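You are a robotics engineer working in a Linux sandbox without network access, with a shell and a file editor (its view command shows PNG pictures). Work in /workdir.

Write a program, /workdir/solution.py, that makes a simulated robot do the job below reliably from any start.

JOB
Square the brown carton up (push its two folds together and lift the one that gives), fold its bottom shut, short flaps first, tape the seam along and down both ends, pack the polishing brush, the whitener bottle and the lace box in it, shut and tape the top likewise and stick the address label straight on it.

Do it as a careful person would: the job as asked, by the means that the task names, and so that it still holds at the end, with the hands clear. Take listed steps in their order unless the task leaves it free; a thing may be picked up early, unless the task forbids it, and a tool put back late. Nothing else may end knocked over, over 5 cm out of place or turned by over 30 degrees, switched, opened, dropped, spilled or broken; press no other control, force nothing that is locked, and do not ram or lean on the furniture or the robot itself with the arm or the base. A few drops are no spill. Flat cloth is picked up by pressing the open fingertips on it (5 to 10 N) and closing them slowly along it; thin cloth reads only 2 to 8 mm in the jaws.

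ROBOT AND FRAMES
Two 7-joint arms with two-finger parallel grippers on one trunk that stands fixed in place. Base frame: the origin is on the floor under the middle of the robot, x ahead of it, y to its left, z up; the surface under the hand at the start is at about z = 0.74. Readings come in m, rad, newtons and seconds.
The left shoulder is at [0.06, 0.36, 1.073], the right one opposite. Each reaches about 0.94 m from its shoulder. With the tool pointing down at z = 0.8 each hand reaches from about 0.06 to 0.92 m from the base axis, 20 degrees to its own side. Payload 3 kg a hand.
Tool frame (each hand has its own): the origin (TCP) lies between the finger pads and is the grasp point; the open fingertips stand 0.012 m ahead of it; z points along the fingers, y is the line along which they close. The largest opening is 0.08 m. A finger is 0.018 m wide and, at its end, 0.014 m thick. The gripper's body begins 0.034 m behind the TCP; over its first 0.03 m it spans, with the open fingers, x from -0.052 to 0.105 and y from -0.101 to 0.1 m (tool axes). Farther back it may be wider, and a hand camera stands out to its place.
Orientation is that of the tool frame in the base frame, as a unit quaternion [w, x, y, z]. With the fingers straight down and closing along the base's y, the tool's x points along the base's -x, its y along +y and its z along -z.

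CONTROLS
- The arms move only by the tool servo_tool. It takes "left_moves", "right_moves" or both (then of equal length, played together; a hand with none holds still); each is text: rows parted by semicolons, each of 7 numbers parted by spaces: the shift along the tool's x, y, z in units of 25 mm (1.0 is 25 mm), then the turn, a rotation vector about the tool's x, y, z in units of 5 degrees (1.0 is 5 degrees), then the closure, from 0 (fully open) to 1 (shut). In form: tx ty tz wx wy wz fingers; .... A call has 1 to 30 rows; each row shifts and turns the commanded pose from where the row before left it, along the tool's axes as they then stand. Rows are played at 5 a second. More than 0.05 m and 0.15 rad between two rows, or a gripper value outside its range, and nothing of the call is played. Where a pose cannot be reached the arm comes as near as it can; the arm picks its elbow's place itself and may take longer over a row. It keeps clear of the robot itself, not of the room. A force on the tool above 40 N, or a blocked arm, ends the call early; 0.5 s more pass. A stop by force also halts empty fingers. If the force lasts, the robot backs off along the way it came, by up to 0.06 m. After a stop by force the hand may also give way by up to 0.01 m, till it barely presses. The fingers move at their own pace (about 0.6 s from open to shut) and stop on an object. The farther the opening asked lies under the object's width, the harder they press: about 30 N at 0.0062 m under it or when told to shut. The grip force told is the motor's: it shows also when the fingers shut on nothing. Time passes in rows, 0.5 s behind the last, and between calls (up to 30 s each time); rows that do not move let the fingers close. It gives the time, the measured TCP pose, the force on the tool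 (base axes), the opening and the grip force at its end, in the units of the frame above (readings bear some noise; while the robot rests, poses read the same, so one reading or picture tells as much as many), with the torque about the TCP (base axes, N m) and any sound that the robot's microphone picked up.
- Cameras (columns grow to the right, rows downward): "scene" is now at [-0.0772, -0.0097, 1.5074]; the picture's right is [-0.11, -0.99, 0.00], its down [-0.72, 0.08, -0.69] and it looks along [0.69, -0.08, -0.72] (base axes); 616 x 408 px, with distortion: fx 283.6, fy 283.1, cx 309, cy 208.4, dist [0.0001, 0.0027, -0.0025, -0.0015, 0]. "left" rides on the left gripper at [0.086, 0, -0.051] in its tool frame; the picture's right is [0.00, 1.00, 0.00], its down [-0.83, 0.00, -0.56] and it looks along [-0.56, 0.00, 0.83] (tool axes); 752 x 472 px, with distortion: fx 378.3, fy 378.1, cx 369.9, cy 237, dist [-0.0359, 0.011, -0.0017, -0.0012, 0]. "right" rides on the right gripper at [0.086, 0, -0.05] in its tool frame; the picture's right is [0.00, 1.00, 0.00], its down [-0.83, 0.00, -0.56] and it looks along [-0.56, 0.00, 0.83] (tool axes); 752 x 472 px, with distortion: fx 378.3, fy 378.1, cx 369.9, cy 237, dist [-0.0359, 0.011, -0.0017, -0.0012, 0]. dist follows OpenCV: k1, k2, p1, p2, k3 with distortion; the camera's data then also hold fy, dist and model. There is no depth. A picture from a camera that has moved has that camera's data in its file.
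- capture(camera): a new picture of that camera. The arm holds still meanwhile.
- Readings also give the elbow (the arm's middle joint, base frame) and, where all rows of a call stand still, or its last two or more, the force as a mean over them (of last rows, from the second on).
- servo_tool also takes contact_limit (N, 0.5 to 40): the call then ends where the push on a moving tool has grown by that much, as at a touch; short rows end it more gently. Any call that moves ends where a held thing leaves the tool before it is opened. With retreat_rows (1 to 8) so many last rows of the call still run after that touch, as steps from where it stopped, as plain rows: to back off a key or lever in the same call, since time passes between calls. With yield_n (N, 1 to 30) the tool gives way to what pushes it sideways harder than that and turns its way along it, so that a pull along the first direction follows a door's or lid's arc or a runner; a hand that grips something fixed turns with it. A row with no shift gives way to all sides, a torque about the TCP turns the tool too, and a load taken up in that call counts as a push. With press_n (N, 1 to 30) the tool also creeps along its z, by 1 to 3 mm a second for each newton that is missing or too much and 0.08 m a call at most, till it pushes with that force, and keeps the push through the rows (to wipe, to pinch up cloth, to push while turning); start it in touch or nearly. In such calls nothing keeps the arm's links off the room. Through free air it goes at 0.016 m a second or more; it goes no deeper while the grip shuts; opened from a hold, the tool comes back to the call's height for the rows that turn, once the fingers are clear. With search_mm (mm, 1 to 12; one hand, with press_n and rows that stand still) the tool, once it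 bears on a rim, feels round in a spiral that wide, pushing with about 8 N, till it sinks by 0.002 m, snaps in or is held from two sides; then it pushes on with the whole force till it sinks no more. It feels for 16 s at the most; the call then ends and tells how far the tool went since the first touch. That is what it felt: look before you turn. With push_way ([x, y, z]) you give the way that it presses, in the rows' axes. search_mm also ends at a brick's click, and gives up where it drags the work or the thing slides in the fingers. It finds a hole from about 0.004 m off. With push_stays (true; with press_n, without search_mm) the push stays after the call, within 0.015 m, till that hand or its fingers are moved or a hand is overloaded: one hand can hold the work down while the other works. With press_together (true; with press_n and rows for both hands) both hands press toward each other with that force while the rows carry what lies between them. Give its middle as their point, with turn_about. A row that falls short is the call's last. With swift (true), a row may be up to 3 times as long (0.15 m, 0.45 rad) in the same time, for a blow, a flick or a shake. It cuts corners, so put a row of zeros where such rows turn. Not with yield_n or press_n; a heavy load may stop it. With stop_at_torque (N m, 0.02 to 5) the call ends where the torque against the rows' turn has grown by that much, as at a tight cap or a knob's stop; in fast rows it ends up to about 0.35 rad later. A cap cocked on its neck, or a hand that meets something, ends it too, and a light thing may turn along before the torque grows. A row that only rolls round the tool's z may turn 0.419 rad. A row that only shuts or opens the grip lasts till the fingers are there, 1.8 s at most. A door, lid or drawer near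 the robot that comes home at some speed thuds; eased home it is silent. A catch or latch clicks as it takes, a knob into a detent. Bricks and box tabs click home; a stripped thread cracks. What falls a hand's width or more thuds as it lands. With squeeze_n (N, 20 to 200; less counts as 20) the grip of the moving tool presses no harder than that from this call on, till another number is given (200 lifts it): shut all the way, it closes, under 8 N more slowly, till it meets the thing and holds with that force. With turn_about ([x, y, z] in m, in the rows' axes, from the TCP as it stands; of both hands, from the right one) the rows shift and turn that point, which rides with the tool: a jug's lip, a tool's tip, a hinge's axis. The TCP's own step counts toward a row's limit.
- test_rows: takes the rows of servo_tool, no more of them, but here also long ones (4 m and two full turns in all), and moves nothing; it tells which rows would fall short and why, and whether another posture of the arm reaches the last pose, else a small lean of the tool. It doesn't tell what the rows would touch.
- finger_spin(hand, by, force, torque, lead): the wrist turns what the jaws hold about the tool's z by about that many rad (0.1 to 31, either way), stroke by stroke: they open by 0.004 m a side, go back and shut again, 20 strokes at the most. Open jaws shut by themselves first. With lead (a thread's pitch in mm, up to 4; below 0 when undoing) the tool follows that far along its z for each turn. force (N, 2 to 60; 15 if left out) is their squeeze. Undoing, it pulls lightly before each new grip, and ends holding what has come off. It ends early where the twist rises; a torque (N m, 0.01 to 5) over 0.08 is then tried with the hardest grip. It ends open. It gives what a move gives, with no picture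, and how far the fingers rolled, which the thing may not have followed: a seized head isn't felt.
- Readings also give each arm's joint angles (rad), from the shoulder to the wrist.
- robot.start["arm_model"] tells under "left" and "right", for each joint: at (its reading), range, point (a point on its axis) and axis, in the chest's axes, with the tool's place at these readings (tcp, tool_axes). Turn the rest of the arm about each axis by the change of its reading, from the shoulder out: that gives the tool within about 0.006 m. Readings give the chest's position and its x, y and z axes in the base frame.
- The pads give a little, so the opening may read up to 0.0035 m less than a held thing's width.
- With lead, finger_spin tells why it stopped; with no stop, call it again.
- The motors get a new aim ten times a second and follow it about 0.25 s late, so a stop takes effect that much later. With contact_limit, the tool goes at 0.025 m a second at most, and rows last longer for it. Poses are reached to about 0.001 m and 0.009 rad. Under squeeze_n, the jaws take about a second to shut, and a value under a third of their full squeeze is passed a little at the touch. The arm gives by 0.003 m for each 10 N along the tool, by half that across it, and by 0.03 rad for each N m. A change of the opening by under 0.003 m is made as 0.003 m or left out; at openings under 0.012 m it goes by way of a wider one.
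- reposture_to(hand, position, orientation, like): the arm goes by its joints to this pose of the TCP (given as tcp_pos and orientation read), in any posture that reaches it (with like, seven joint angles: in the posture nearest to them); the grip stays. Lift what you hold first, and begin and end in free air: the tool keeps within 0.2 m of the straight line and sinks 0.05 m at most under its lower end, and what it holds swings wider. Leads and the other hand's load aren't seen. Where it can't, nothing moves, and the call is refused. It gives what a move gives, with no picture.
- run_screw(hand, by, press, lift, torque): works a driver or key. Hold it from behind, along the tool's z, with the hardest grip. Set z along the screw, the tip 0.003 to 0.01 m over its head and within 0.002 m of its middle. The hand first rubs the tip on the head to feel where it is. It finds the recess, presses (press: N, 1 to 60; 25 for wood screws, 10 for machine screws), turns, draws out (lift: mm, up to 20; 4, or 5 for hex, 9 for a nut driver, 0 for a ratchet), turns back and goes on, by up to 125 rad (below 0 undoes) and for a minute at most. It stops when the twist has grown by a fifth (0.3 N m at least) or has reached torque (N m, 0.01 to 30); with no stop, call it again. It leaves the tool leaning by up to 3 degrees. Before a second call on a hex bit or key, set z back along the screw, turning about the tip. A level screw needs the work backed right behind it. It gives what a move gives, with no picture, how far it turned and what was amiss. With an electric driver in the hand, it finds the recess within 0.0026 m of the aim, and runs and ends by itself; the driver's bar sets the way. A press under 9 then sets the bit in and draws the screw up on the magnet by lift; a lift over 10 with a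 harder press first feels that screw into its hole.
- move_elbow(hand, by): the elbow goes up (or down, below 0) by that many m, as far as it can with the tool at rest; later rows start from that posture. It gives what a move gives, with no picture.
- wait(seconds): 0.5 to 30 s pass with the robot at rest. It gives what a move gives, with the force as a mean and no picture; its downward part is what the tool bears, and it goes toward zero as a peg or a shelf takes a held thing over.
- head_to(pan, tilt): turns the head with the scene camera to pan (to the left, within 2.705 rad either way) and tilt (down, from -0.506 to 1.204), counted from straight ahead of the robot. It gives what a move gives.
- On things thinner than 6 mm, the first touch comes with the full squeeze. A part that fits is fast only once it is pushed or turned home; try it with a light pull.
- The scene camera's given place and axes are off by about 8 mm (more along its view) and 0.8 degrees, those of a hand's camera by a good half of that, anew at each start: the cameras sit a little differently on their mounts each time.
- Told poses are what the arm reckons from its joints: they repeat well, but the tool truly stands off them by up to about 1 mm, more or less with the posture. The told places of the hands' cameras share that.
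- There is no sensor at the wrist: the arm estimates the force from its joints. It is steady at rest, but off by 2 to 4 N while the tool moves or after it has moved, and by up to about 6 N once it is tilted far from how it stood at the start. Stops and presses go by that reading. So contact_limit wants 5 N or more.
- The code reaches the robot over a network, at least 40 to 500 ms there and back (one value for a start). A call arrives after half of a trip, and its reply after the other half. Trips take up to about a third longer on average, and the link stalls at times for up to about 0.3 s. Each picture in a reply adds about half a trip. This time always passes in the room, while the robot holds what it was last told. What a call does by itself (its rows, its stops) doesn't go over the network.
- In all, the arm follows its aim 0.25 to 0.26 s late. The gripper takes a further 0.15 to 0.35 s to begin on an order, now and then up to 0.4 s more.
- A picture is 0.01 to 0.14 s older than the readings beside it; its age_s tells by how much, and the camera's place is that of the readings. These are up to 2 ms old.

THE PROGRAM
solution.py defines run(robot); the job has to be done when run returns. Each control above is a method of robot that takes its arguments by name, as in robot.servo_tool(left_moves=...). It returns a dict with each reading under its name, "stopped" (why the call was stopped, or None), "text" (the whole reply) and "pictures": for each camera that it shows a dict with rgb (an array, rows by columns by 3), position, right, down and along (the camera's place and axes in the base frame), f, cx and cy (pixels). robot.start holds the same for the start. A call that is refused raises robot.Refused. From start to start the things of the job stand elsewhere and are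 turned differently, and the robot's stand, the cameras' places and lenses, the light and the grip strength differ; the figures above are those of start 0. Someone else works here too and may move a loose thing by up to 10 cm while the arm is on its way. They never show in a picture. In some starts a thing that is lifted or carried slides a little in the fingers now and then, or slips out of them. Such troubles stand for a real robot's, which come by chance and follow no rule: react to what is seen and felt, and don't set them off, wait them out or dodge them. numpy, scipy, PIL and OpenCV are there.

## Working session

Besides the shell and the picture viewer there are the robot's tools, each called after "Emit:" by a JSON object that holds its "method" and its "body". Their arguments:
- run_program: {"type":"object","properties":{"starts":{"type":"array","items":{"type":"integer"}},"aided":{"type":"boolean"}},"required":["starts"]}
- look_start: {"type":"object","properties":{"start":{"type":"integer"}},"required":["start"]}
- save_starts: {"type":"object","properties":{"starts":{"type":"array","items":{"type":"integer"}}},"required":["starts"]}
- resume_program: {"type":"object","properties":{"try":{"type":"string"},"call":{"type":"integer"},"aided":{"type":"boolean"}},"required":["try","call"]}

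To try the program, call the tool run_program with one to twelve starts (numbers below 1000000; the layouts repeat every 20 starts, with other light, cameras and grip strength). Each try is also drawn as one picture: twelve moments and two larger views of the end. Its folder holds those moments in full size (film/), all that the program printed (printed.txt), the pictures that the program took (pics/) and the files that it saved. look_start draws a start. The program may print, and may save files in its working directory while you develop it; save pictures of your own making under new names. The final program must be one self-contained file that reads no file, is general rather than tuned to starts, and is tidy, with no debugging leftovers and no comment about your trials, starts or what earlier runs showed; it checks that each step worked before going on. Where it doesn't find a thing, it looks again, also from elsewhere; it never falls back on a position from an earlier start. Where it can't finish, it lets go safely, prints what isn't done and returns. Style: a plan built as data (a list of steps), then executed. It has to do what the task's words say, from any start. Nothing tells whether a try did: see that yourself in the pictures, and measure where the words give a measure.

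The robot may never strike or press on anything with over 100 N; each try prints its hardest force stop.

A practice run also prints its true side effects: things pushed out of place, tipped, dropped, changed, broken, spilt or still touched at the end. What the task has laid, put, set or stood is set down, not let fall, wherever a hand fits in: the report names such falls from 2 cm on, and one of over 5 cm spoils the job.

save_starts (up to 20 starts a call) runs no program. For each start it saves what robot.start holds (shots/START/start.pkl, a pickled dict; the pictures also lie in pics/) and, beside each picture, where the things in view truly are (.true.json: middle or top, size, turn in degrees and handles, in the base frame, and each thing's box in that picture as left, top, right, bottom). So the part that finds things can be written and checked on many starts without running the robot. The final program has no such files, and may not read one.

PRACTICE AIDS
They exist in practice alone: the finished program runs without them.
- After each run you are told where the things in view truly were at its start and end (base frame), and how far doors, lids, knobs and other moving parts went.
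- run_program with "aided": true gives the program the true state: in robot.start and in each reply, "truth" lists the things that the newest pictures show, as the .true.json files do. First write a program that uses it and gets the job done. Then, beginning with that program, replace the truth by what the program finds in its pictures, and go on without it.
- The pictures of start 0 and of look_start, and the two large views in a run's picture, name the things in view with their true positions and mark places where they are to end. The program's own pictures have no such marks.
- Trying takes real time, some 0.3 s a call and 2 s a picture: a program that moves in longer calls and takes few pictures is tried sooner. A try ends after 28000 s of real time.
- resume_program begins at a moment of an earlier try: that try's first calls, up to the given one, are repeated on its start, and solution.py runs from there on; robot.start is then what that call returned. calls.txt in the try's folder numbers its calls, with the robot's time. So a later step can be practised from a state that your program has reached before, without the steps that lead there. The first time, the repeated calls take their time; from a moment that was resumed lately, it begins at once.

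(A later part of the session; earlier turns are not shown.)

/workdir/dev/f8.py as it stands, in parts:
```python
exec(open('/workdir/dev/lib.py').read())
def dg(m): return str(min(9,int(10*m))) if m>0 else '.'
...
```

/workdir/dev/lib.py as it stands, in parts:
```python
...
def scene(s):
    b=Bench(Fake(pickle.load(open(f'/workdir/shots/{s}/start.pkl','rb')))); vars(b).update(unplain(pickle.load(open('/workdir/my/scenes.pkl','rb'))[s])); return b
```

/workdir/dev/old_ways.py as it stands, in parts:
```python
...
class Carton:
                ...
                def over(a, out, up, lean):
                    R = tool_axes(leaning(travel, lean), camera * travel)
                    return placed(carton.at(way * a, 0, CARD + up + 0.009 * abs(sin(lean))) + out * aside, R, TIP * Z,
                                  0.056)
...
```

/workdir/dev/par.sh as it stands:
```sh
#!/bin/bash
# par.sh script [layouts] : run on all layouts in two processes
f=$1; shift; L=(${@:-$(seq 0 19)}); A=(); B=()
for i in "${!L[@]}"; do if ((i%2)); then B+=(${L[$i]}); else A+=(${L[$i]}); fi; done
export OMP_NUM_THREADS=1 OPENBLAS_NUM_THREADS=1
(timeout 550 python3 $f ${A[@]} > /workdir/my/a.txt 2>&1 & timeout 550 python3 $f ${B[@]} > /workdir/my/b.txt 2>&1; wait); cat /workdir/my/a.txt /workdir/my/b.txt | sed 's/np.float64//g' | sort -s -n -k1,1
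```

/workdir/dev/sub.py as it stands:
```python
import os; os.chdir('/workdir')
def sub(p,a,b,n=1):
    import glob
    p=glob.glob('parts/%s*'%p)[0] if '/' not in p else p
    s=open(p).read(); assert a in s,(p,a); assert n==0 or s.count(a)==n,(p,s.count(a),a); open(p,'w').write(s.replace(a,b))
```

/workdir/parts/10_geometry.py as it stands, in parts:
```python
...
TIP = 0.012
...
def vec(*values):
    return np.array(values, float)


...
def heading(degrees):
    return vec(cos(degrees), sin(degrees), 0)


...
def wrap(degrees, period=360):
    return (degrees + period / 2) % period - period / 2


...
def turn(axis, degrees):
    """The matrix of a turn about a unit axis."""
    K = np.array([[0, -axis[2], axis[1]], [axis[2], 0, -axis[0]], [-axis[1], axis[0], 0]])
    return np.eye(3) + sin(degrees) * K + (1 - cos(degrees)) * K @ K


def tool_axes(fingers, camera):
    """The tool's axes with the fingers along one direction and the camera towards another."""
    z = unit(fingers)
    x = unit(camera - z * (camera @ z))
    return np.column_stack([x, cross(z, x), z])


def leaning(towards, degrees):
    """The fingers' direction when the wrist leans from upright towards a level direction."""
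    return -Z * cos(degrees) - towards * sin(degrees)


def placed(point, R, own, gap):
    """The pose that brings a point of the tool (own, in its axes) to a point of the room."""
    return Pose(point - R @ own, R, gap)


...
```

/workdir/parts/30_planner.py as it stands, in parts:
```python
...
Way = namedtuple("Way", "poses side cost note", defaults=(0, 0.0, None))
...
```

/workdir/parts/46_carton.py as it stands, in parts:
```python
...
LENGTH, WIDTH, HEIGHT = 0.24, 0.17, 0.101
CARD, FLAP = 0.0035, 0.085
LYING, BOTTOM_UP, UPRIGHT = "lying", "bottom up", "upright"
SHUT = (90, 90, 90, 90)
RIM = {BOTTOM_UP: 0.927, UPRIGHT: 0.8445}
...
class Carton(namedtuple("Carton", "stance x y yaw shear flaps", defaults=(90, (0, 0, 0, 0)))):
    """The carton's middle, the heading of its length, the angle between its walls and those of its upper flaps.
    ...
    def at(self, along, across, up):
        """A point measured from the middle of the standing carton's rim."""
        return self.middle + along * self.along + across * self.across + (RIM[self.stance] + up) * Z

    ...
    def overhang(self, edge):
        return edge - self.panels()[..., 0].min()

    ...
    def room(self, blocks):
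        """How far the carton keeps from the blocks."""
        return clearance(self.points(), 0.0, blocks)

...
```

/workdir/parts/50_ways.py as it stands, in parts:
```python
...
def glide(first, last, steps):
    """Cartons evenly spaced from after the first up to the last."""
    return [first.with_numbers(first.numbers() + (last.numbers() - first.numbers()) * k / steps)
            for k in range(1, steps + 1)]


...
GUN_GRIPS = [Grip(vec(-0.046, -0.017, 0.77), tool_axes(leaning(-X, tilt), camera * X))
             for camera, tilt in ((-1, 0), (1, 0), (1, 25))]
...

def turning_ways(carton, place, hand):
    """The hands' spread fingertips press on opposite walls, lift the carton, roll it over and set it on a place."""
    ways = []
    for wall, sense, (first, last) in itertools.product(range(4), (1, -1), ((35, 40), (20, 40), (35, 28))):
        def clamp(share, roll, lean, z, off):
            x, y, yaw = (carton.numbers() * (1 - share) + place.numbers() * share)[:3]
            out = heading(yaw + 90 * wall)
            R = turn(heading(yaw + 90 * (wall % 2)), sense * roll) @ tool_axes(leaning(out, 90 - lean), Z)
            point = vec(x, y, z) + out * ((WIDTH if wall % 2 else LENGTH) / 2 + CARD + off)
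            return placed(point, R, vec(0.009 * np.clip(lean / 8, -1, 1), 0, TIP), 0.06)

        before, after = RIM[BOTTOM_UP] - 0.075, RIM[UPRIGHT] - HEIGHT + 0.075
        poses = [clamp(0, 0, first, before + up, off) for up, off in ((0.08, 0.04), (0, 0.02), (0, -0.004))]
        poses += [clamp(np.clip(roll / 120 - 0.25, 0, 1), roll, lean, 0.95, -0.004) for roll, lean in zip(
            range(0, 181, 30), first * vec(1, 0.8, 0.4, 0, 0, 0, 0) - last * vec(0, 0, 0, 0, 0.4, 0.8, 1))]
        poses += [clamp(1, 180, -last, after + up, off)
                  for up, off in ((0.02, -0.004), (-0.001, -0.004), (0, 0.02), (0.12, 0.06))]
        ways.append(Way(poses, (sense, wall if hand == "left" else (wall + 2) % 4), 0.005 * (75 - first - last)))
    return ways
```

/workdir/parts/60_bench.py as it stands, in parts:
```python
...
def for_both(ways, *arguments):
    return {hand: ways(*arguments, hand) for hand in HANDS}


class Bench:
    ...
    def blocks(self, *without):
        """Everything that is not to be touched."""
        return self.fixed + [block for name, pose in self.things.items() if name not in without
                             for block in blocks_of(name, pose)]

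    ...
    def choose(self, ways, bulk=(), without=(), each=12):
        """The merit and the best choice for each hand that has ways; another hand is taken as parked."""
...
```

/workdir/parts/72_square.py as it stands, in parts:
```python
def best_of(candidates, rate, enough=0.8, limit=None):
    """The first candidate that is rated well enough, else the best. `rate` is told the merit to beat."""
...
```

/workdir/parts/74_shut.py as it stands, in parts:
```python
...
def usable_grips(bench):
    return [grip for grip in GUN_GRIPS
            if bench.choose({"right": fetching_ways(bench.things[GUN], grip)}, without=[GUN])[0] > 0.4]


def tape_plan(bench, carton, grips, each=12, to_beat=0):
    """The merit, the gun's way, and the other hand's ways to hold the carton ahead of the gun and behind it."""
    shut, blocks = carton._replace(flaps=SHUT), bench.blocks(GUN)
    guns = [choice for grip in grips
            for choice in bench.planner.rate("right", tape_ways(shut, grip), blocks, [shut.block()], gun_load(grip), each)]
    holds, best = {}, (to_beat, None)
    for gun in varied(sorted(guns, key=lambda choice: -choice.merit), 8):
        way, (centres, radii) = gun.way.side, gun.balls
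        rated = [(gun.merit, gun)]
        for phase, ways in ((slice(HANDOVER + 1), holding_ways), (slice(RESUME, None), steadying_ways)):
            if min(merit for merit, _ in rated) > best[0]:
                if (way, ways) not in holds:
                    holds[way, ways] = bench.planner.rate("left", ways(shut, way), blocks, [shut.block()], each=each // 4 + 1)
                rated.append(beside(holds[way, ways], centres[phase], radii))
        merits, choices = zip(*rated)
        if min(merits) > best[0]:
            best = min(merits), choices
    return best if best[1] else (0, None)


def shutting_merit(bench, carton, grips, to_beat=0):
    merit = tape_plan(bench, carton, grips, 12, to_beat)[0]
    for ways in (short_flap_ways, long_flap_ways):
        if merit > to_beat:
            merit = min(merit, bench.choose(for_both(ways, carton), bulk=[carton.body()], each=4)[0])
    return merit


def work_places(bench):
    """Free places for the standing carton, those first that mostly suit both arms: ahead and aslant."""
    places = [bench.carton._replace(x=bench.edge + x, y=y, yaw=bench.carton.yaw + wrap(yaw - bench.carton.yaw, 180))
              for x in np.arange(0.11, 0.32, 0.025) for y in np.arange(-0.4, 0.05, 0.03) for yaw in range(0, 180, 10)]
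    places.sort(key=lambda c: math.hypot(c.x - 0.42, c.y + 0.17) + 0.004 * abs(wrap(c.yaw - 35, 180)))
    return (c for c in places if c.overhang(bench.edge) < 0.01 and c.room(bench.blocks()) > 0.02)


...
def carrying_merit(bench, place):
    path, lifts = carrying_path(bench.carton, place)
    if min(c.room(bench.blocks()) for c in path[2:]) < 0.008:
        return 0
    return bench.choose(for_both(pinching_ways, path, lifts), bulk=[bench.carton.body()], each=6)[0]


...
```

```bash
cd /workdir && python3 - <<'E'
exec(open('/workdir/dev/sub.py').read())
s=open('parts/50_ways.py').read()
old=s[s.index('def turning_ways('):]
sub('50',old,'''def turning_ways(carton, place, hand):
    """The hands' spread fingertips press on opposite walls, lift the carton to a place and roll it over there."""
    wall = round(((90 if hand == "left" else -90) - place.yaw) / 90)
    half = (WIDTH if wall % 2 else LENGTH) / 2 + CARD
    before, after = RIM[BOTTOM_UP] - 0.075, RIM[UPRIGHT] - HEIGHT + 0.075
    ways = []
    for sense, first, last, level in itertools.product((1, -1), (58, 35), (42, 28), (50, 90, 130)):
        def clamp(at, roll, lean, z, off=-0.004):
            out = heading(at.yaw + 90 * wall)
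            R = turn(out, roll * (sense if hand == "left" else -sense)) @ tool_axes(leaning(out, 90 - lean), Z)
            return placed(at.middle + (half + off) * out + z * Z, R, vec(0.009 * np.clip(lean / 8, -1, 1), 0, TIP), 0.06)

        poses = [clamp(carton, 0, first, before + up, off) for up, off in ((0.11, 0.03), (0, 0.02), (0, -0.004), (0.02, -0.004))]
        poses += [clamp(at, 0, lean, z) for at, lean, z in zip(
            glide(carton, place, 3), np.linspace(first, 35, 4)[1:], (before + 0.03, before + 0.05, 0.95))]
        poses += [clamp(place, roll, np.interp(roll, (0, level - 40, level + 40, 180), (35, 25, -25, -last)), 0.95)
                  for roll in range(20, 181, 20)]
        poses += [clamp(place, 180, -last, after + up, off)
                  for up, off in ((0.02, -0.004), (-0.001, -0.004), (0, 0.015), (0.12, 0.05))]
        ways.append(Way(poses, sense, 0.003 * abs(level - 90) / 2))
    return ways
''')
sub('74','tape_plan(bench, carton, grips, 12, to_beat)','tape_plan(bench, carton, grips, 20, to_beat)')
sub('74','each=each // 4 + 1','each=each // 8 + 1')
sub('74','math.hypot(c.x - 0.42, c.y + 0.17) + 0.004 * abs(wrap(c.yaw - 35, 180))','math.hypot(c.x - 0.5, c.y + 0.18) + 0.003 * abs(wrap(c.yaw - 25, 180))')
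sub('74','for x in np.arange(0.11, 0.32, 0.025) for y in np.arange(-0.4, 0.05, 0.03)','for x in np.arange(0.11, 0.32, 0.03) for y in np.arange(-0.36, 0.05, 0.04)')
E
cat >> parts/74_shut.py <<'E'


def turning_plan(bench):
    """The merit and the place for turning the carton over."""
    carton = bench.carton
    places = [carton._replace(x=bench.edge + x, y=y, yaw=90 * quarter + skew)
              for x in np.arange(0.12, 0.3, 0.03) for y in np.arange(-0.38, -0.05, 0.04) for skew in (0, -12, 12)
              for quarter in (math.floor(carton.yaw / 90), math.floor(carton.yaw / 90) + 1)]
    places.sort(key=lambda c: math.dist(c[1:3], carton[1:3]) + 0.002 * abs(c.yaw - carton.yaw))

    def rate(place, to_beat):
        if place.overhang(bench.edge) > -0.005 or min(c.room(bench.blocks()) for c in glide(carton, place, 3)) < 0.02:
            return 0
        return bench.choose(for_both(turning_ways, carton, place), each=5)[0]

    return best_of(places, rate)
E
cat > dev/f7.py <<'E'
exec(open('/workdir/dev/lib.py').read())
for s in map(int,sys.argv[1:]):
    b=scene(s); G=usable_grips(b)
    b.carton=Carton(BOTTOM_UP,b.edge+0.2,-0.28,-80)
    for st in (BOTTOM_UP,UPRIGHT):
        t0=time.time(); n=[0]
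        def mo(p,tb): n[0]+=1; return shutting_merit(b,p,G,tb)
        m,c=best_of(work_places(b),mo,0.8,300)
        if not c: print(s,st,'none'); break
        ch=tape_plan(b,c,G,40)[1]; t1=time.time(); cm=carrying_merit(b,c); tu=(0,None)
        if st==BOTTOM_UP:
            b.carton=c._replace(flaps=SHUT); tu=turning_plan(b); b.carton=(tu[1] or c)._replace(stance=UPRIGHT,flaps=(0,)*4)
        print(s,st[:2],'e%.2f'%b.edge,'n',n,'m %.2f'%m,'x %.2f y %.2f yaw %.0f'%(c.x-b.edge,c.y,c.yaw),ch and ('trav %.0f'%((c.yaw+90-90*ch[0].way.side)%360),ch[0].way.cost,[g is ch[0].way.note for g in GUN_GRIPS].index(True)),'carry %.2f'%cm,'t %.0f'%(t1-t0),tu[1] and 'turn %.2f %.2f %.2f %.0f t %.0f'%(tu[0],tu[1].x-b.edge,tu[1].y,tu[1].yaw,time.time()-t1),flush=True)
E
dev/par.sh dev/f7.py
```

```text
0 bo e0.38 n [300] m 0.76 x 0.14 y -0.20 yaw -150 ('trav 210', 0.1, 0) carry 1.20 t 25 turn 0.85 0.15 -0.22 -192 t 1
0 up e0.38 n [9] m 0.93 x 0.14 y -0.24 yaw -150 ('trav 210', 0.1, 0) carry 0.00 t 2 None
1 bo e0.29 n [30] m 0.98 x 0.23 y -0.12 yaw -150 ('trav 210', 0.1, 0) carry 1.29 t 6 turn 1.12 0.24 -0.14 -168 t 0
1 up e0.29 n [4] m 0.95 x 0.20 y -0.20 yaw -150 ('trav 210', 0.1, 0) carry 0.71 t 2 None
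2 bo e0.24 n [54] m 0.91 x 0.26 y -0.24 yaw -130 ('trav 230', 0.1, 2) carry 1.21 t 7 turn 0.20 0.21 -0.30 -180 t 15
2 up e0.24 n [20] m 0.84 x 0.23 y -0.20 yaw -140 ('trav 220', 0.1, 2) carry 0.61 t 2 None
3 bo e0.24 n [300] m 0.62 x 0.26 y -0.28 yaw -130 ('trav 230', 0.1, 2) carry 1.23 t 28 turn 0.33 0.12 -0.30 -102 t 11
3 up e0.24 n [300] m 0.77 x 0.23 y -0.28 yaw -150 ('trav 210', 0.1, 2) carry 0.00 t 20 None
4 bo e0.24 n [38] m 0.82 x 0.26 y -0.20 yaw -130 ('trav 230', 0.1, 2) carry 1.27 t 4 turn 0.52 0.18 -0.22 -192 t 18
4 up e0.24 n [26] m 0.93 x 0.23 y -0.20 yaw -140 ('trav 220', 0.1, 2) carry 0.25 t 3 None
5 bo e0.29 n [18] m 0.89 x 0.23 y -0.24 yaw -140 ('trav 220', 0.1, 1) carry 1.21 t 5 turn 0.33 0.15 -0.34 -180 t 11
5 up e0.29 n [4] m 1.08 x 0.20 y -0.24 yaw -150 ('trav 210', 0, 0) carry 1.00 t 2 None
6 bo e0.38 n [2] m 0.86 x 0.14 y -0.16 yaw -150 ('trav 210', 0.1, 0) carry 1.28 t 1 turn 1.06 0.15 -0.18 -168 t 0
6 up e0.38 n [11] m 0.92 x 0.14 y -0.20 yaw -140 ('trav 220', 0.1, 0) carry 0.90 t 3 None
7 bo e0.29 n [37] m 0.84 x 0.20 y -0.20 yaw -130 ('trav 230', 0.1, 2) carry 1.20 t 7 turn 0.55 0.18 -0.22 -192 t 19
7 up e0.29 n [19] m 0.80 x 0.17 y -0.24 yaw -160 ('trav 20', 0.1, 0) carry 0.00 t 3 None
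8 bo e0.24 n [19] m 0.92 x 0.29 y -0.20 yaw -140 ('trav 220', 0.1, 2) carry 1.26 t 4 turn 0.52 0.15 -0.34 -180 t 14
8 up e0.24 n [9] m 0.85 x 0.26 y -0.20 yaw -140 ('trav 220', 0.1, 2) carry 0.69 t 1 None
9 bo e0.24 n [29] m 0.86 x 0.23 y -0.16 yaw -130 ('trav 230', 0.1, 2) carry 1.22 t 4 turn 0.47 0.18 -0.26 -192 t 11
9 up e0.24 n [22] m 0.85 x 0.17 y -0.20 yaw -160 ('trav 20', 0.1, 0) carry 0.43 t 3 None
10 bo e0.24 n [18] m 0.99 x 0.29 y -0.16 yaw -140 ('trav 220', 0.1, 2) carry 1.29 t 3 turn 0.71 0.27 -0.18 -180 t 9
10 up e0.24 n [11] m 0.89 x 0.23 y -0.20 yaw -150 ('trav 210', 0.1, 0) carry 0.57 t 1 None
11 bo e0.39 n [2] m 0.92 x 0.14 y -0.16 yaw -150 ('trav 210', 0.1, 0) carry 1.27 t 1 turn 1.11 0.18 -0.18 -180 t 0
11 up e0.39 n [31] m 0.99 x 0.14 y -0.28 yaw -150 ('trav 210', 0.1, 1) carry 0.00 t 6 None
12 bo e0.24 n [104] m 1.07 x 0.14 y -0.16 yaw 0 ('trav 0', 0, 0) carry 0.00 t 11 turn 0.82 0.18 -0.18 0 t 1
12 up e0.24 n [15] m 1.01 x 0.17 y -0.16 yaw 20 ('trav 20', 0.1, 0) carry 0.00 t 2 None
13 bo e0.24 n [4] m 0.81 x 0.29 y -0.20 yaw -150 ('trav 210', 0.1, 0) carry 1.22 t 2 turn 0.89 0.24 -0.22 -180 t 1
13 up e0.24 n [13] m 1.16 x 0.26 y -0.24 yaw -150 ('trav 210', 0, 0) carry 0.63 t 4 None
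14 bo e0.39 n [300] m 0.72 x 0.14 y -0.20 yaw -150 ('trav 210', 0.1, 0) carry 1.19 t 29 turn 0.87 0.21 -0.26 -180 t 2
14 up e0.39 n [20] m 0.80 x 0.14 y -0.24 yaw -140 ('trav 220', 0.1, 0) carry 0.00 t 4 None
15 bo e0.29 n [6] m 0.80 x 0.23 y -0.16 yaw -150 ('trav 210', 0.1, 0) carry 1.27 t 3 turn 1.03 0.24 -0.14 -180 t 1
15 up e0.29 n [19] m 0.96 x 0.20 y -0.20 yaw -140 ('trav 220', 0.1, 0) carry 0.31 t 6 None
16 bo e0.24 n [10] m 0.82 x 0.26 y -0.16 yaw -140 ('trav 220', 0.1, 2) carry 1.26 t 3 turn 0.83 0.27 -0.18 -168 t 0
16 up e0.24 n [24] m 0.84 x 0.23 y -0.20 yaw -140 ('trav 220', 0.1, 2) carry 0.82 t 3 None
17 bo e0.29 n [6] m 0.95 x 0.23 y -0.16 yaw -150 ('trav 210', 0.1, 0) carry 1.24 t 3 turn 1.02 0.24 -0.14 -168 t 0
17 up e0.29 n [4] m 0.98 x 0.20 y -0.20 yaw -150 ('trav 210', 0.1, 0) carry 0.73 t 2 None
18 bo e0.24 n [300] m 0.75 x 0.14 y -0.08 yaw -170 ('trav 10', 0.1, 0) carry 0.45 t 32 turn 0.85 0.15 -0.10 -180 t 0
18 up e0.24 n [26] m 0.81 x 0.17 y -0.16 yaw -150 ('trav 30', 0.1, 0) carry 0.12 t 2 None
19 bo e0.48 n [300] m 0.66 x 0.17 y -0.20 yaw -30 ('trav 150', 0, 0) carry 0.00 t 28 turn 0.56 0.18 -0.22 -12 t 15
19 up e0.48 n [300] m 0.60 x 0.17 y -0.20 yaw -30 ('trav 150', 0, 0) carry 0.66 t 24 None
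```

```bash
cd /workdir; ls parts dev runs | head -120; wc -l parts/*
```

```text
dev:
aid.py
base0.py
base1.py
c1.py
crops.py
exp.py
exp021.py
f1.py
f2.py
f3.py
f4.py
f5.py
f6.py
f7.py
f8.py
kin.py
last.sh
lg.py
lib.py
mont.py
old_ways.py
ortho.py
p1.py
p2.py
p3.py
p4.py
p5.py
p6.py
p7.py
par.sh
pic.py
run.py
scenes.py
sub.py
t1.py
t2.py
t3.py
t4.py
t5.py
t6.py
t7.py
t_kin.py
x.py
zoom.py

parts:
10_geometry.py
20_arm.py
30_planner.py
40_hands.py
44_views.py
46_carton.py
50_ways.py
60_bench.py
70_steps.py
72_square.py
74_shut.py
80_plan.py

runs:
002_start4
003_start4
004_start4
005_start4
006_start4
007_start4
008_start4
009_start1
010_start1
011_start1
012_start1
013_start1
014_start1
015_start1
016_start1
017_start1
018_start1
019_start1
020_start1
021_start1
022_start1
023_start1
024_start1
025_start1
026_start1
027_start1
028_start1
029_start1
029_start19
029_start2
030_start0
030_start19
030_start3
031_start0
031_start10
031_start12
031_start18
031_start19
031_start3
031_start7
031_start8
032_start5
033_start5
034_start5
  106 parts/10_geometry.py
   99 parts/20_arm.py
  107 parts/30_planner.py
  178 parts/40_hands.py
  195 parts/44_views.py
  172 parts/46_carton.py
  220 parts/50_ways.py
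  169 parts/60_bench.py
   59 parts/70_steps.py
  169 parts/72_square.py
  107 parts/74_shut.py
   10 parts/80_plan.py
 1591 total
```

```bash
cd /workdir; cat parts/10_geometry.py parts/20_arm.py parts/30_planner.py
```

```text
import heapq
import itertools
import math
from collections import namedtuple

import cv2
import numpy as np
from scipy.optimize import least_squares
from scipy.spatial.transform import Rotation

HANDS = ("left", "right")
OTHER = {"left": "right", "right": "left"}
TABLE = 0.74
TIP = 0.012
OPEN = 0.08
X, Y, Z = np.eye(3)

Pose = namedtuple("Pose", "p R gap")
Block = namedtuple("Block", "centre axes half")


class Trouble(Exception):
    """A step did not work out."""


# ---------------------------------------------------------------- geometry

def vec(*values):
    return np.array(values, float)


def unit(v):
    return np.asarray(v, float) / np.linalg.norm(v)


def sin(degrees):
    return math.sin(math.radians(degrees))


def cos(degrees):
    return math.cos(math.radians(degrees))


def heading(degrees):
    return vec(cos(degrees), sin(degrees), 0)


def bearing(v):
    return math.degrees(math.atan2(v[1], v[0]))


def wrap(degrees, period=360):
    return (degrees + period / 2) % period - period / 2


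def cross(a, b):
    return vec(a[1] * b[2] - a[2] * b[1], a[2] * b[0] - a[0] * b[2], a[0] * b[1] - a[1] * b[0])


def turn(axis, degrees):
    """The matrix of a turn about a unit axis."""
    K = np.array([[0, -axis[2], axis[1]], [axis[2], 0, -axis[0]], [-axis[1], axis[0], 0]])
    return np.eye(3) + sin(degrees) * K + (1 - cos(degrees)) * K @ K


def tool_axes(fingers, camera):
    """The tool's axes with the fingers along one direction and the camera towards another."""
    z = unit(fingers)
    x = unit(camera - z * (camera @ z))
    return np.column_stack([x, cross(z, x), z])


def leaning(towards, degrees):
    """The fingers' direction when the wrist leans from upright towards a level direction."""
    return -Z * cos(degrees) - towards * sin(degrees)


def placed(point, R, own, gap):
    """The pose that brings a point of the tool (own, in its axes) to a point of the room."""
    return Pose(point - R @ own, R, gap)


def shifted(pose, by, gap=None):
    return Pose(pose.p + by, pose.R, pose.gap if gap is None else gap)


def upright_block(xy, yaw, length, width, low, high):
    return Block(vec(xy[0], xy[1], (low + high) / 2), turn(Z, yaw), vec(length, width, high - low) / 2)


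def clearance(centres, radii, blocks):
    """The least distance from balls (... x m x 3) to any of the blocks."""
    least = np.full(centres.shape[:-2], 1.0)
    for block in blocks:
        out = np.abs((centres - block.centre) @ block.axes) - block.half
        inside = np.minimum(np.maximum(np.maximum(out[..., 0], out[..., 1]), out[..., 2]), 0)
        np.maximum(out, 0, out=out)
        least = np.minimum(least, (np.sqrt(np.einsum("...i,...i", out, out)) + inside - radii).min(-1))
    return least


def between(a, ra, b, rb):
    """The least distance between two sets of balls."""
    square = (a * a).sum(-1)[..., :, None] + (b * b).sum(-1)[..., None, :] - 2 * a @ b.swapaxes(-1, -2)
    return (np.sqrt(np.maximum(square, 0)) - ra[:, None] - rb).min((-1, -2))


# ---------------------------------------------------------------- the arms

def _hand_balls():
    fingers = [((0, s * y, z), r) for s in (-1, 1)
               for y, z, r in ((0.007, 0.004, 0.009), (0.011, -0.009, 0.010), (0.017, -0.023, 0.012))]
    body = [((0, y, -0.055), 0.022) for y in np.linspace(-0.08, 0.08, 7)]
    body += [((0, y, -0.08), 0.028) for y in np.linspace(-0.075, 0.075, 5)]
    body += [((-0.037, 0, -0.062), 0.021), ((0.093, 0, -0.06), 0.02), ((0.06, 0, -0.075), 0.012)]
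    body += [((0, y, -0.12), 0.028) for y in (-0.06, 0.06)]
    body += [((0, 0, z), 0.048) for z in (-0.125, -0.165, -0.205, -0.24)]
    centres = np.array([c for c, _ in fingers + body], float)
    spread = np.zeros_like(centres)
    spread[:len(fingers), 1] = np.sign(centres[:len(fingers), 1]) / 2
    return centres, spread, np.array([r for _, r in fingers + body])


HAND_CENTRES, HAND_SPREAD, HAND_RADII = _hand_balls()
FINGER_BALLS = 6
NO_LOAD = (np.zeros((0, 3)), np.zeros(0))
TRUNK = Block(vec(-0.14, 0, 1.0), np.eye(3), vec(0.14, 0.11, 0.6))
FLOOR = upright_block((0.8, 0), 0, 1.2, 3, 0, TABLE)


def hand_balls(p, R, gap, load=NO_LOAD):
    """Balls that cover the hand and what it carries, for arrays of poses."""
    own = np.concatenate([HAND_CENTRES, load[0]])
    spread = np.concatenate([HAND_SPREAD, 0 * load[0]])
    own = own + np.asarray(gap)[..., None, None] * spread
    return p[..., None, :] + own @ R.swapaxes(-1, -2), np.concatenate([HAND_RADII, load[1]])


class Arm:
    """Kinematics and a ball model of one arm, for many postures at once."""

    def __init__(self, model, chest):
        self.at = np.array(model["at"])
        self.low, self.high = np.array(model["range"]).T
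        self.axis = np.array([unit(a) for a in model["axis"]])
        self.point = np.array(model["point"]) + chest
        self.tcp = np.array(model["tcp"]) + chest
        self.tool = Rotation.from_matrix(np.array(model["tool_axes"]).T).as_matrix()
        self.cross = np.array([np.cross(np.eye(3), a) for a in self.axis])
        self.inward = -np.sign(self.point[0, 1])
        column = self.point[0] - np.outer([0.0, 0.1, 0.2, 0.3], Z)
        self.bases = np.vstack([column, column * (1, -1, 1)]), np.tile((0.085, 0.072, 0.072, 0.09), 2)

    def forward(self, q):
        """Joint points, joint axes, TCP and tool axes of postures (n x 7)."""
        d = (q - self.at)[..., None, None]
        turns = np.eye(3) + np.sin(d) * self.cross + (1 - np.cos(d)) * (self.cross @ self.cross)
        R, t = np.broadcast_to(np.eye(3), (len(q), 3, 3)), np.zeros((len(q), 3))
        points, axes = np.empty((2, len(q), 7, 3))
        for i in range(7):
            points[:, i], axes[:, i] = R @ self.point[i] + t, R @ self.axis[i]
            R = R @ turns[:, i]
            t = points[:, i] - R @ self.point[i]
        return points, axes, R @ self.tcp + t, R @ self.tool

    def solve(self, q, p, R, steps, ease=0.0):
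        """Postures near q that reach the poses, and their misses; ease draws them away from the joints' ends."""
        middle, half = (self.low + self.high) / 2, (self.high - self.low) / 2
        for k in range(steps + 1):
            points, axes, tcp, tool = self.forward(q)
            error = np.hstack([p - tcp, 0.3 * Rotation.from_matrix(R @ tool.swapaxes(1, 2)).as_rotvec()])
            if k == steps:
                return q, np.linalg.norm(error, axis=1)
            J = np.concatenate([np.cross(axes, tcp[:, None] - points), 0.3 * axes], 2)
            u = (q - middle) / half
            free = -ease * (k < steps - 3) * (0.1 * u + 3 * u ** 7)
            rest = error - np.einsum("nij,ni->nj", J, free)
            step = (J @ np.linalg.solve(J.swapaxes(1, 2) @ J + 2e-4 * np.eye(6), rest[..., None]))[..., 0] + free
            q = np.clip(q + step / np.maximum(1, np.abs(step).max(1, keepdims=True) / 0.6), self.low, self.high)

    def slack(self, q):
        """How far a posture is from the nearest end of a joint, a stretched elbow counting as one."""
        return np.minimum(np.minimum(q - self.low, self.high - q).min(-1), 0.6 * (q[..., 3] - 0.55))

    def balls(self, q):
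        """Balls that cover upper arm (5), forearm (5) and wrist (2)."""
        P, A, _, _ = self.forward(q.reshape(-1, 7))
        along = A[:, 4] * np.sign(np.sum(A[:, 4] * (P[:, 4] - P[:, 3]), 1))[:, None]
        out = [(P[:, 1] + k * (P[:, 2] - P[:, 1]), 0.064) for k in (0.3, 0.55, 0.8)]
        out += [(P[:, 3] + k * A[:, 3], 0.064) for k in (-0.05, 0.05)]
        out += [(P[:, 4] - k * along, 0.06) for k in (0.3, 0.23)]
        out += [(P[:, 4] - k * along + 0.075 * self.inward * A[:, 5], 0.04) for k in (0.16, 0.1, 0.05)]
        out += [(P[:, 4] + k * self.inward * A[:, 5], 0.055) for k in (0.0, 0.07)]
        centres = np.stack([c for c, _ in out], 1)
        return centres.reshape(q.shape[:-1] + (len(out), 3)), np.array([r for _, r in out])

    def room(self, q, hand, blocks):
        """The arm's clearance from the blocks, from the trunk, from both arms' bases and from its own hand."""
        centres, radii = self.balls(q)
        return np.minimum.reduce([
            clearance(centres, radii, [TRUNK, *blocks]),
            between(centres[..., 5:, :], radii[5:], *self.bases),
            between(*hand, *self.bases),
            between(*hand, centres[..., :9, :], radii[:9]) + 0.01])


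# ---------------------------------------------------------------- choosing postures

Way = namedtuple("Way", "poses side cost note", defaults=(0, 0.0, None))
Choice = namedtuple("Choice", "way postures balls merit")


def merit(slack, room):
    """1 and more is comfortable, below 0 is impossible."""
    slack, room = (slack - 0.04) / 0.2, room / 0.02
    return np.minimum(np.minimum(slack, room), 1) + 0.1 * np.clip(slack, 0, 3) + 0.05 * np.clip(room, 0, 3)


class Planner:
    """Picks, among several ways to do a step, the one that leaves the arms most room."""

    def __init__(self, start):
        chest = np.array(start["chest position"])
        self.arms = {h: Arm(start["arm_model"][h], chest) for h in HANDS}
        self.random = np.random.default_rng(0)

    def seeds(self, hand, targets, each):
        arm = self.arms[hand]
        n = len(targets) * each
        q = self.random.uniform([0, -0.6, -1.5, 1.2, -2.2, 0.4, arm.low[6] + 0.5],
                                [0, 0.9, 1.5, 2.6, 2.2, 2.2, arm.high[6] - 0.5], (n, 7))
        offset = np.repeat(targets, each, 0) - arm.point[0]
        q[:, 0] = arm.axis[0, 2] * np.arctan2(offset[:, 1], offset[:, 0]) - 0.7 * q[:, 2]
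        return np.clip(q, arm.low, arm.high)

    def rate(self, hand, ways, blocks, bulk=(), load=NO_LOAD, each=12):
        """Follows all ways from several postures, best first. Only fingers and load may touch the bulk."""
        arm = self.arms[hand]
        p = np.array([[pose.p for pose in way.poses] for way in ways])
        R = np.array([[pose.R for pose in way.poses] for way in ways])
        centres, radii = hand_balls(p, R, [[pose.gap for pose in way.poses] for way in ways], load)
        body = slice(FINGER_BALLS, len(HAND_RADII))
        hand_room = np.minimum(2 * clearance(centres, radii, [TRUNK, *blocks]),
                               3 * clearance(centres[..., body, :], radii[body], [FLOOR, *bulk]) + 0.012).min(1)
        index = np.flatnonzero(hand_room > 0)
        if not len(index):
            return []
        middle = p.shape[1] // 2
        q = self.seeds(hand, p[index, middle], each)
        index = np.repeat(index, each)
        q, miss = arm.solve(q, p[index, middle], R[index, middle], 14, ease=0.15)
        track = q[:, None]
        for k in (*range(middle - 1, -1, -1), *range(middle + 1, p.shape[1]), None):
            good = (miss < 0.003) & (arm.slack(q) > 0.04)
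            index, track = index[good], track[good]
            if not len(index):
                return []
            if k is not None:
                neighbour = track[:, 0 if k < middle else -1]
                q, miss = arm.solve(neighbour, p[index, k], R[index, k], 3)
                miss += np.abs(q - neighbour).max(1) > 1.0
                track = np.concatenate([q[:, None], track] if k < middle else [track, q[:, None]], 1)
        room = arm.room(track, (centres[index], radii), [FLOOR, *blocks, *bulk]).min(1)
        worth = merit(arm.slack(track).min(1), np.minimum(room, hand_room[index]))
        worth -= np.array([way.cost for way in ways])[index] * (worth > 0) * np.minimum(worth, 1)
        worth *= 1 - 0.04 * np.abs(track[:, 0, :3]).sum(1)
        links, link_radii = arm.balls(track)
        return [Choice(ways[index[i]], track[i],
                       (np.concatenate([links[i], centres[index[i]]], 1), np.concatenate([link_radii, radii])),
                       worth[i]) for i in np.argsort(-worth) if worth[i] > 0]

    @staticmethod
    def pair(lefts, rights, keep=14):
        """The best two choices, one for each hand, that belong together and keep clear of each other."""
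        best, best_merit = None, 0
        for side in {choice.way.side for choice in lefts}:
            L, R = (varied([c for c in choices if c.way.side == side], keep) for choices in (lefts, rights))
            if not L or not R:
                continue
            right_balls = np.array([c.balls[0] for c in R])
            for left in L:
                if left.merit <= best_merit:
                    break
                room = between(*left.balls, right_balls, R[0].balls[1]).min(1)
                own = np.array([c.merit for c in R])
                worth = np.minimum(np.minimum(own, left.merit), room / 0.02) + 0.01 * (own + left.merit) * (room > 0)
                if worth.max() > best_merit:
                    best, best_merit = {"left": left, "right": R[worth.argmax()]}, worth.max()
        return best_merit, best


def beside(choices, centres, radii):
    """The merit and the best of the choices, given another arm that may be at any of some places (n x m x 3)."""
    best = (0, None)
    for choice in choices:
        if choice.merit <= best[0]:
            break
        room = between(choice.balls[0][:, None], choice.balls[1], centres, radii).min()
        best = max(best, (min(choice.merit, room / 0.02), choice), key=lambda rated: rated[0])
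    return best


def varied(choices, keep):
    """The best few choices, leaving out those that repeat a way in nearly the same posture."""
    kept = []
    for choice in choices:
        if all(c.way is not choice.way or np.abs(c.postures[0] - choice.postures[0]).max() > 0.45 for c in kept):
            kept.append(choice)
            if len(kept) == keep:
                break
    return kept
```

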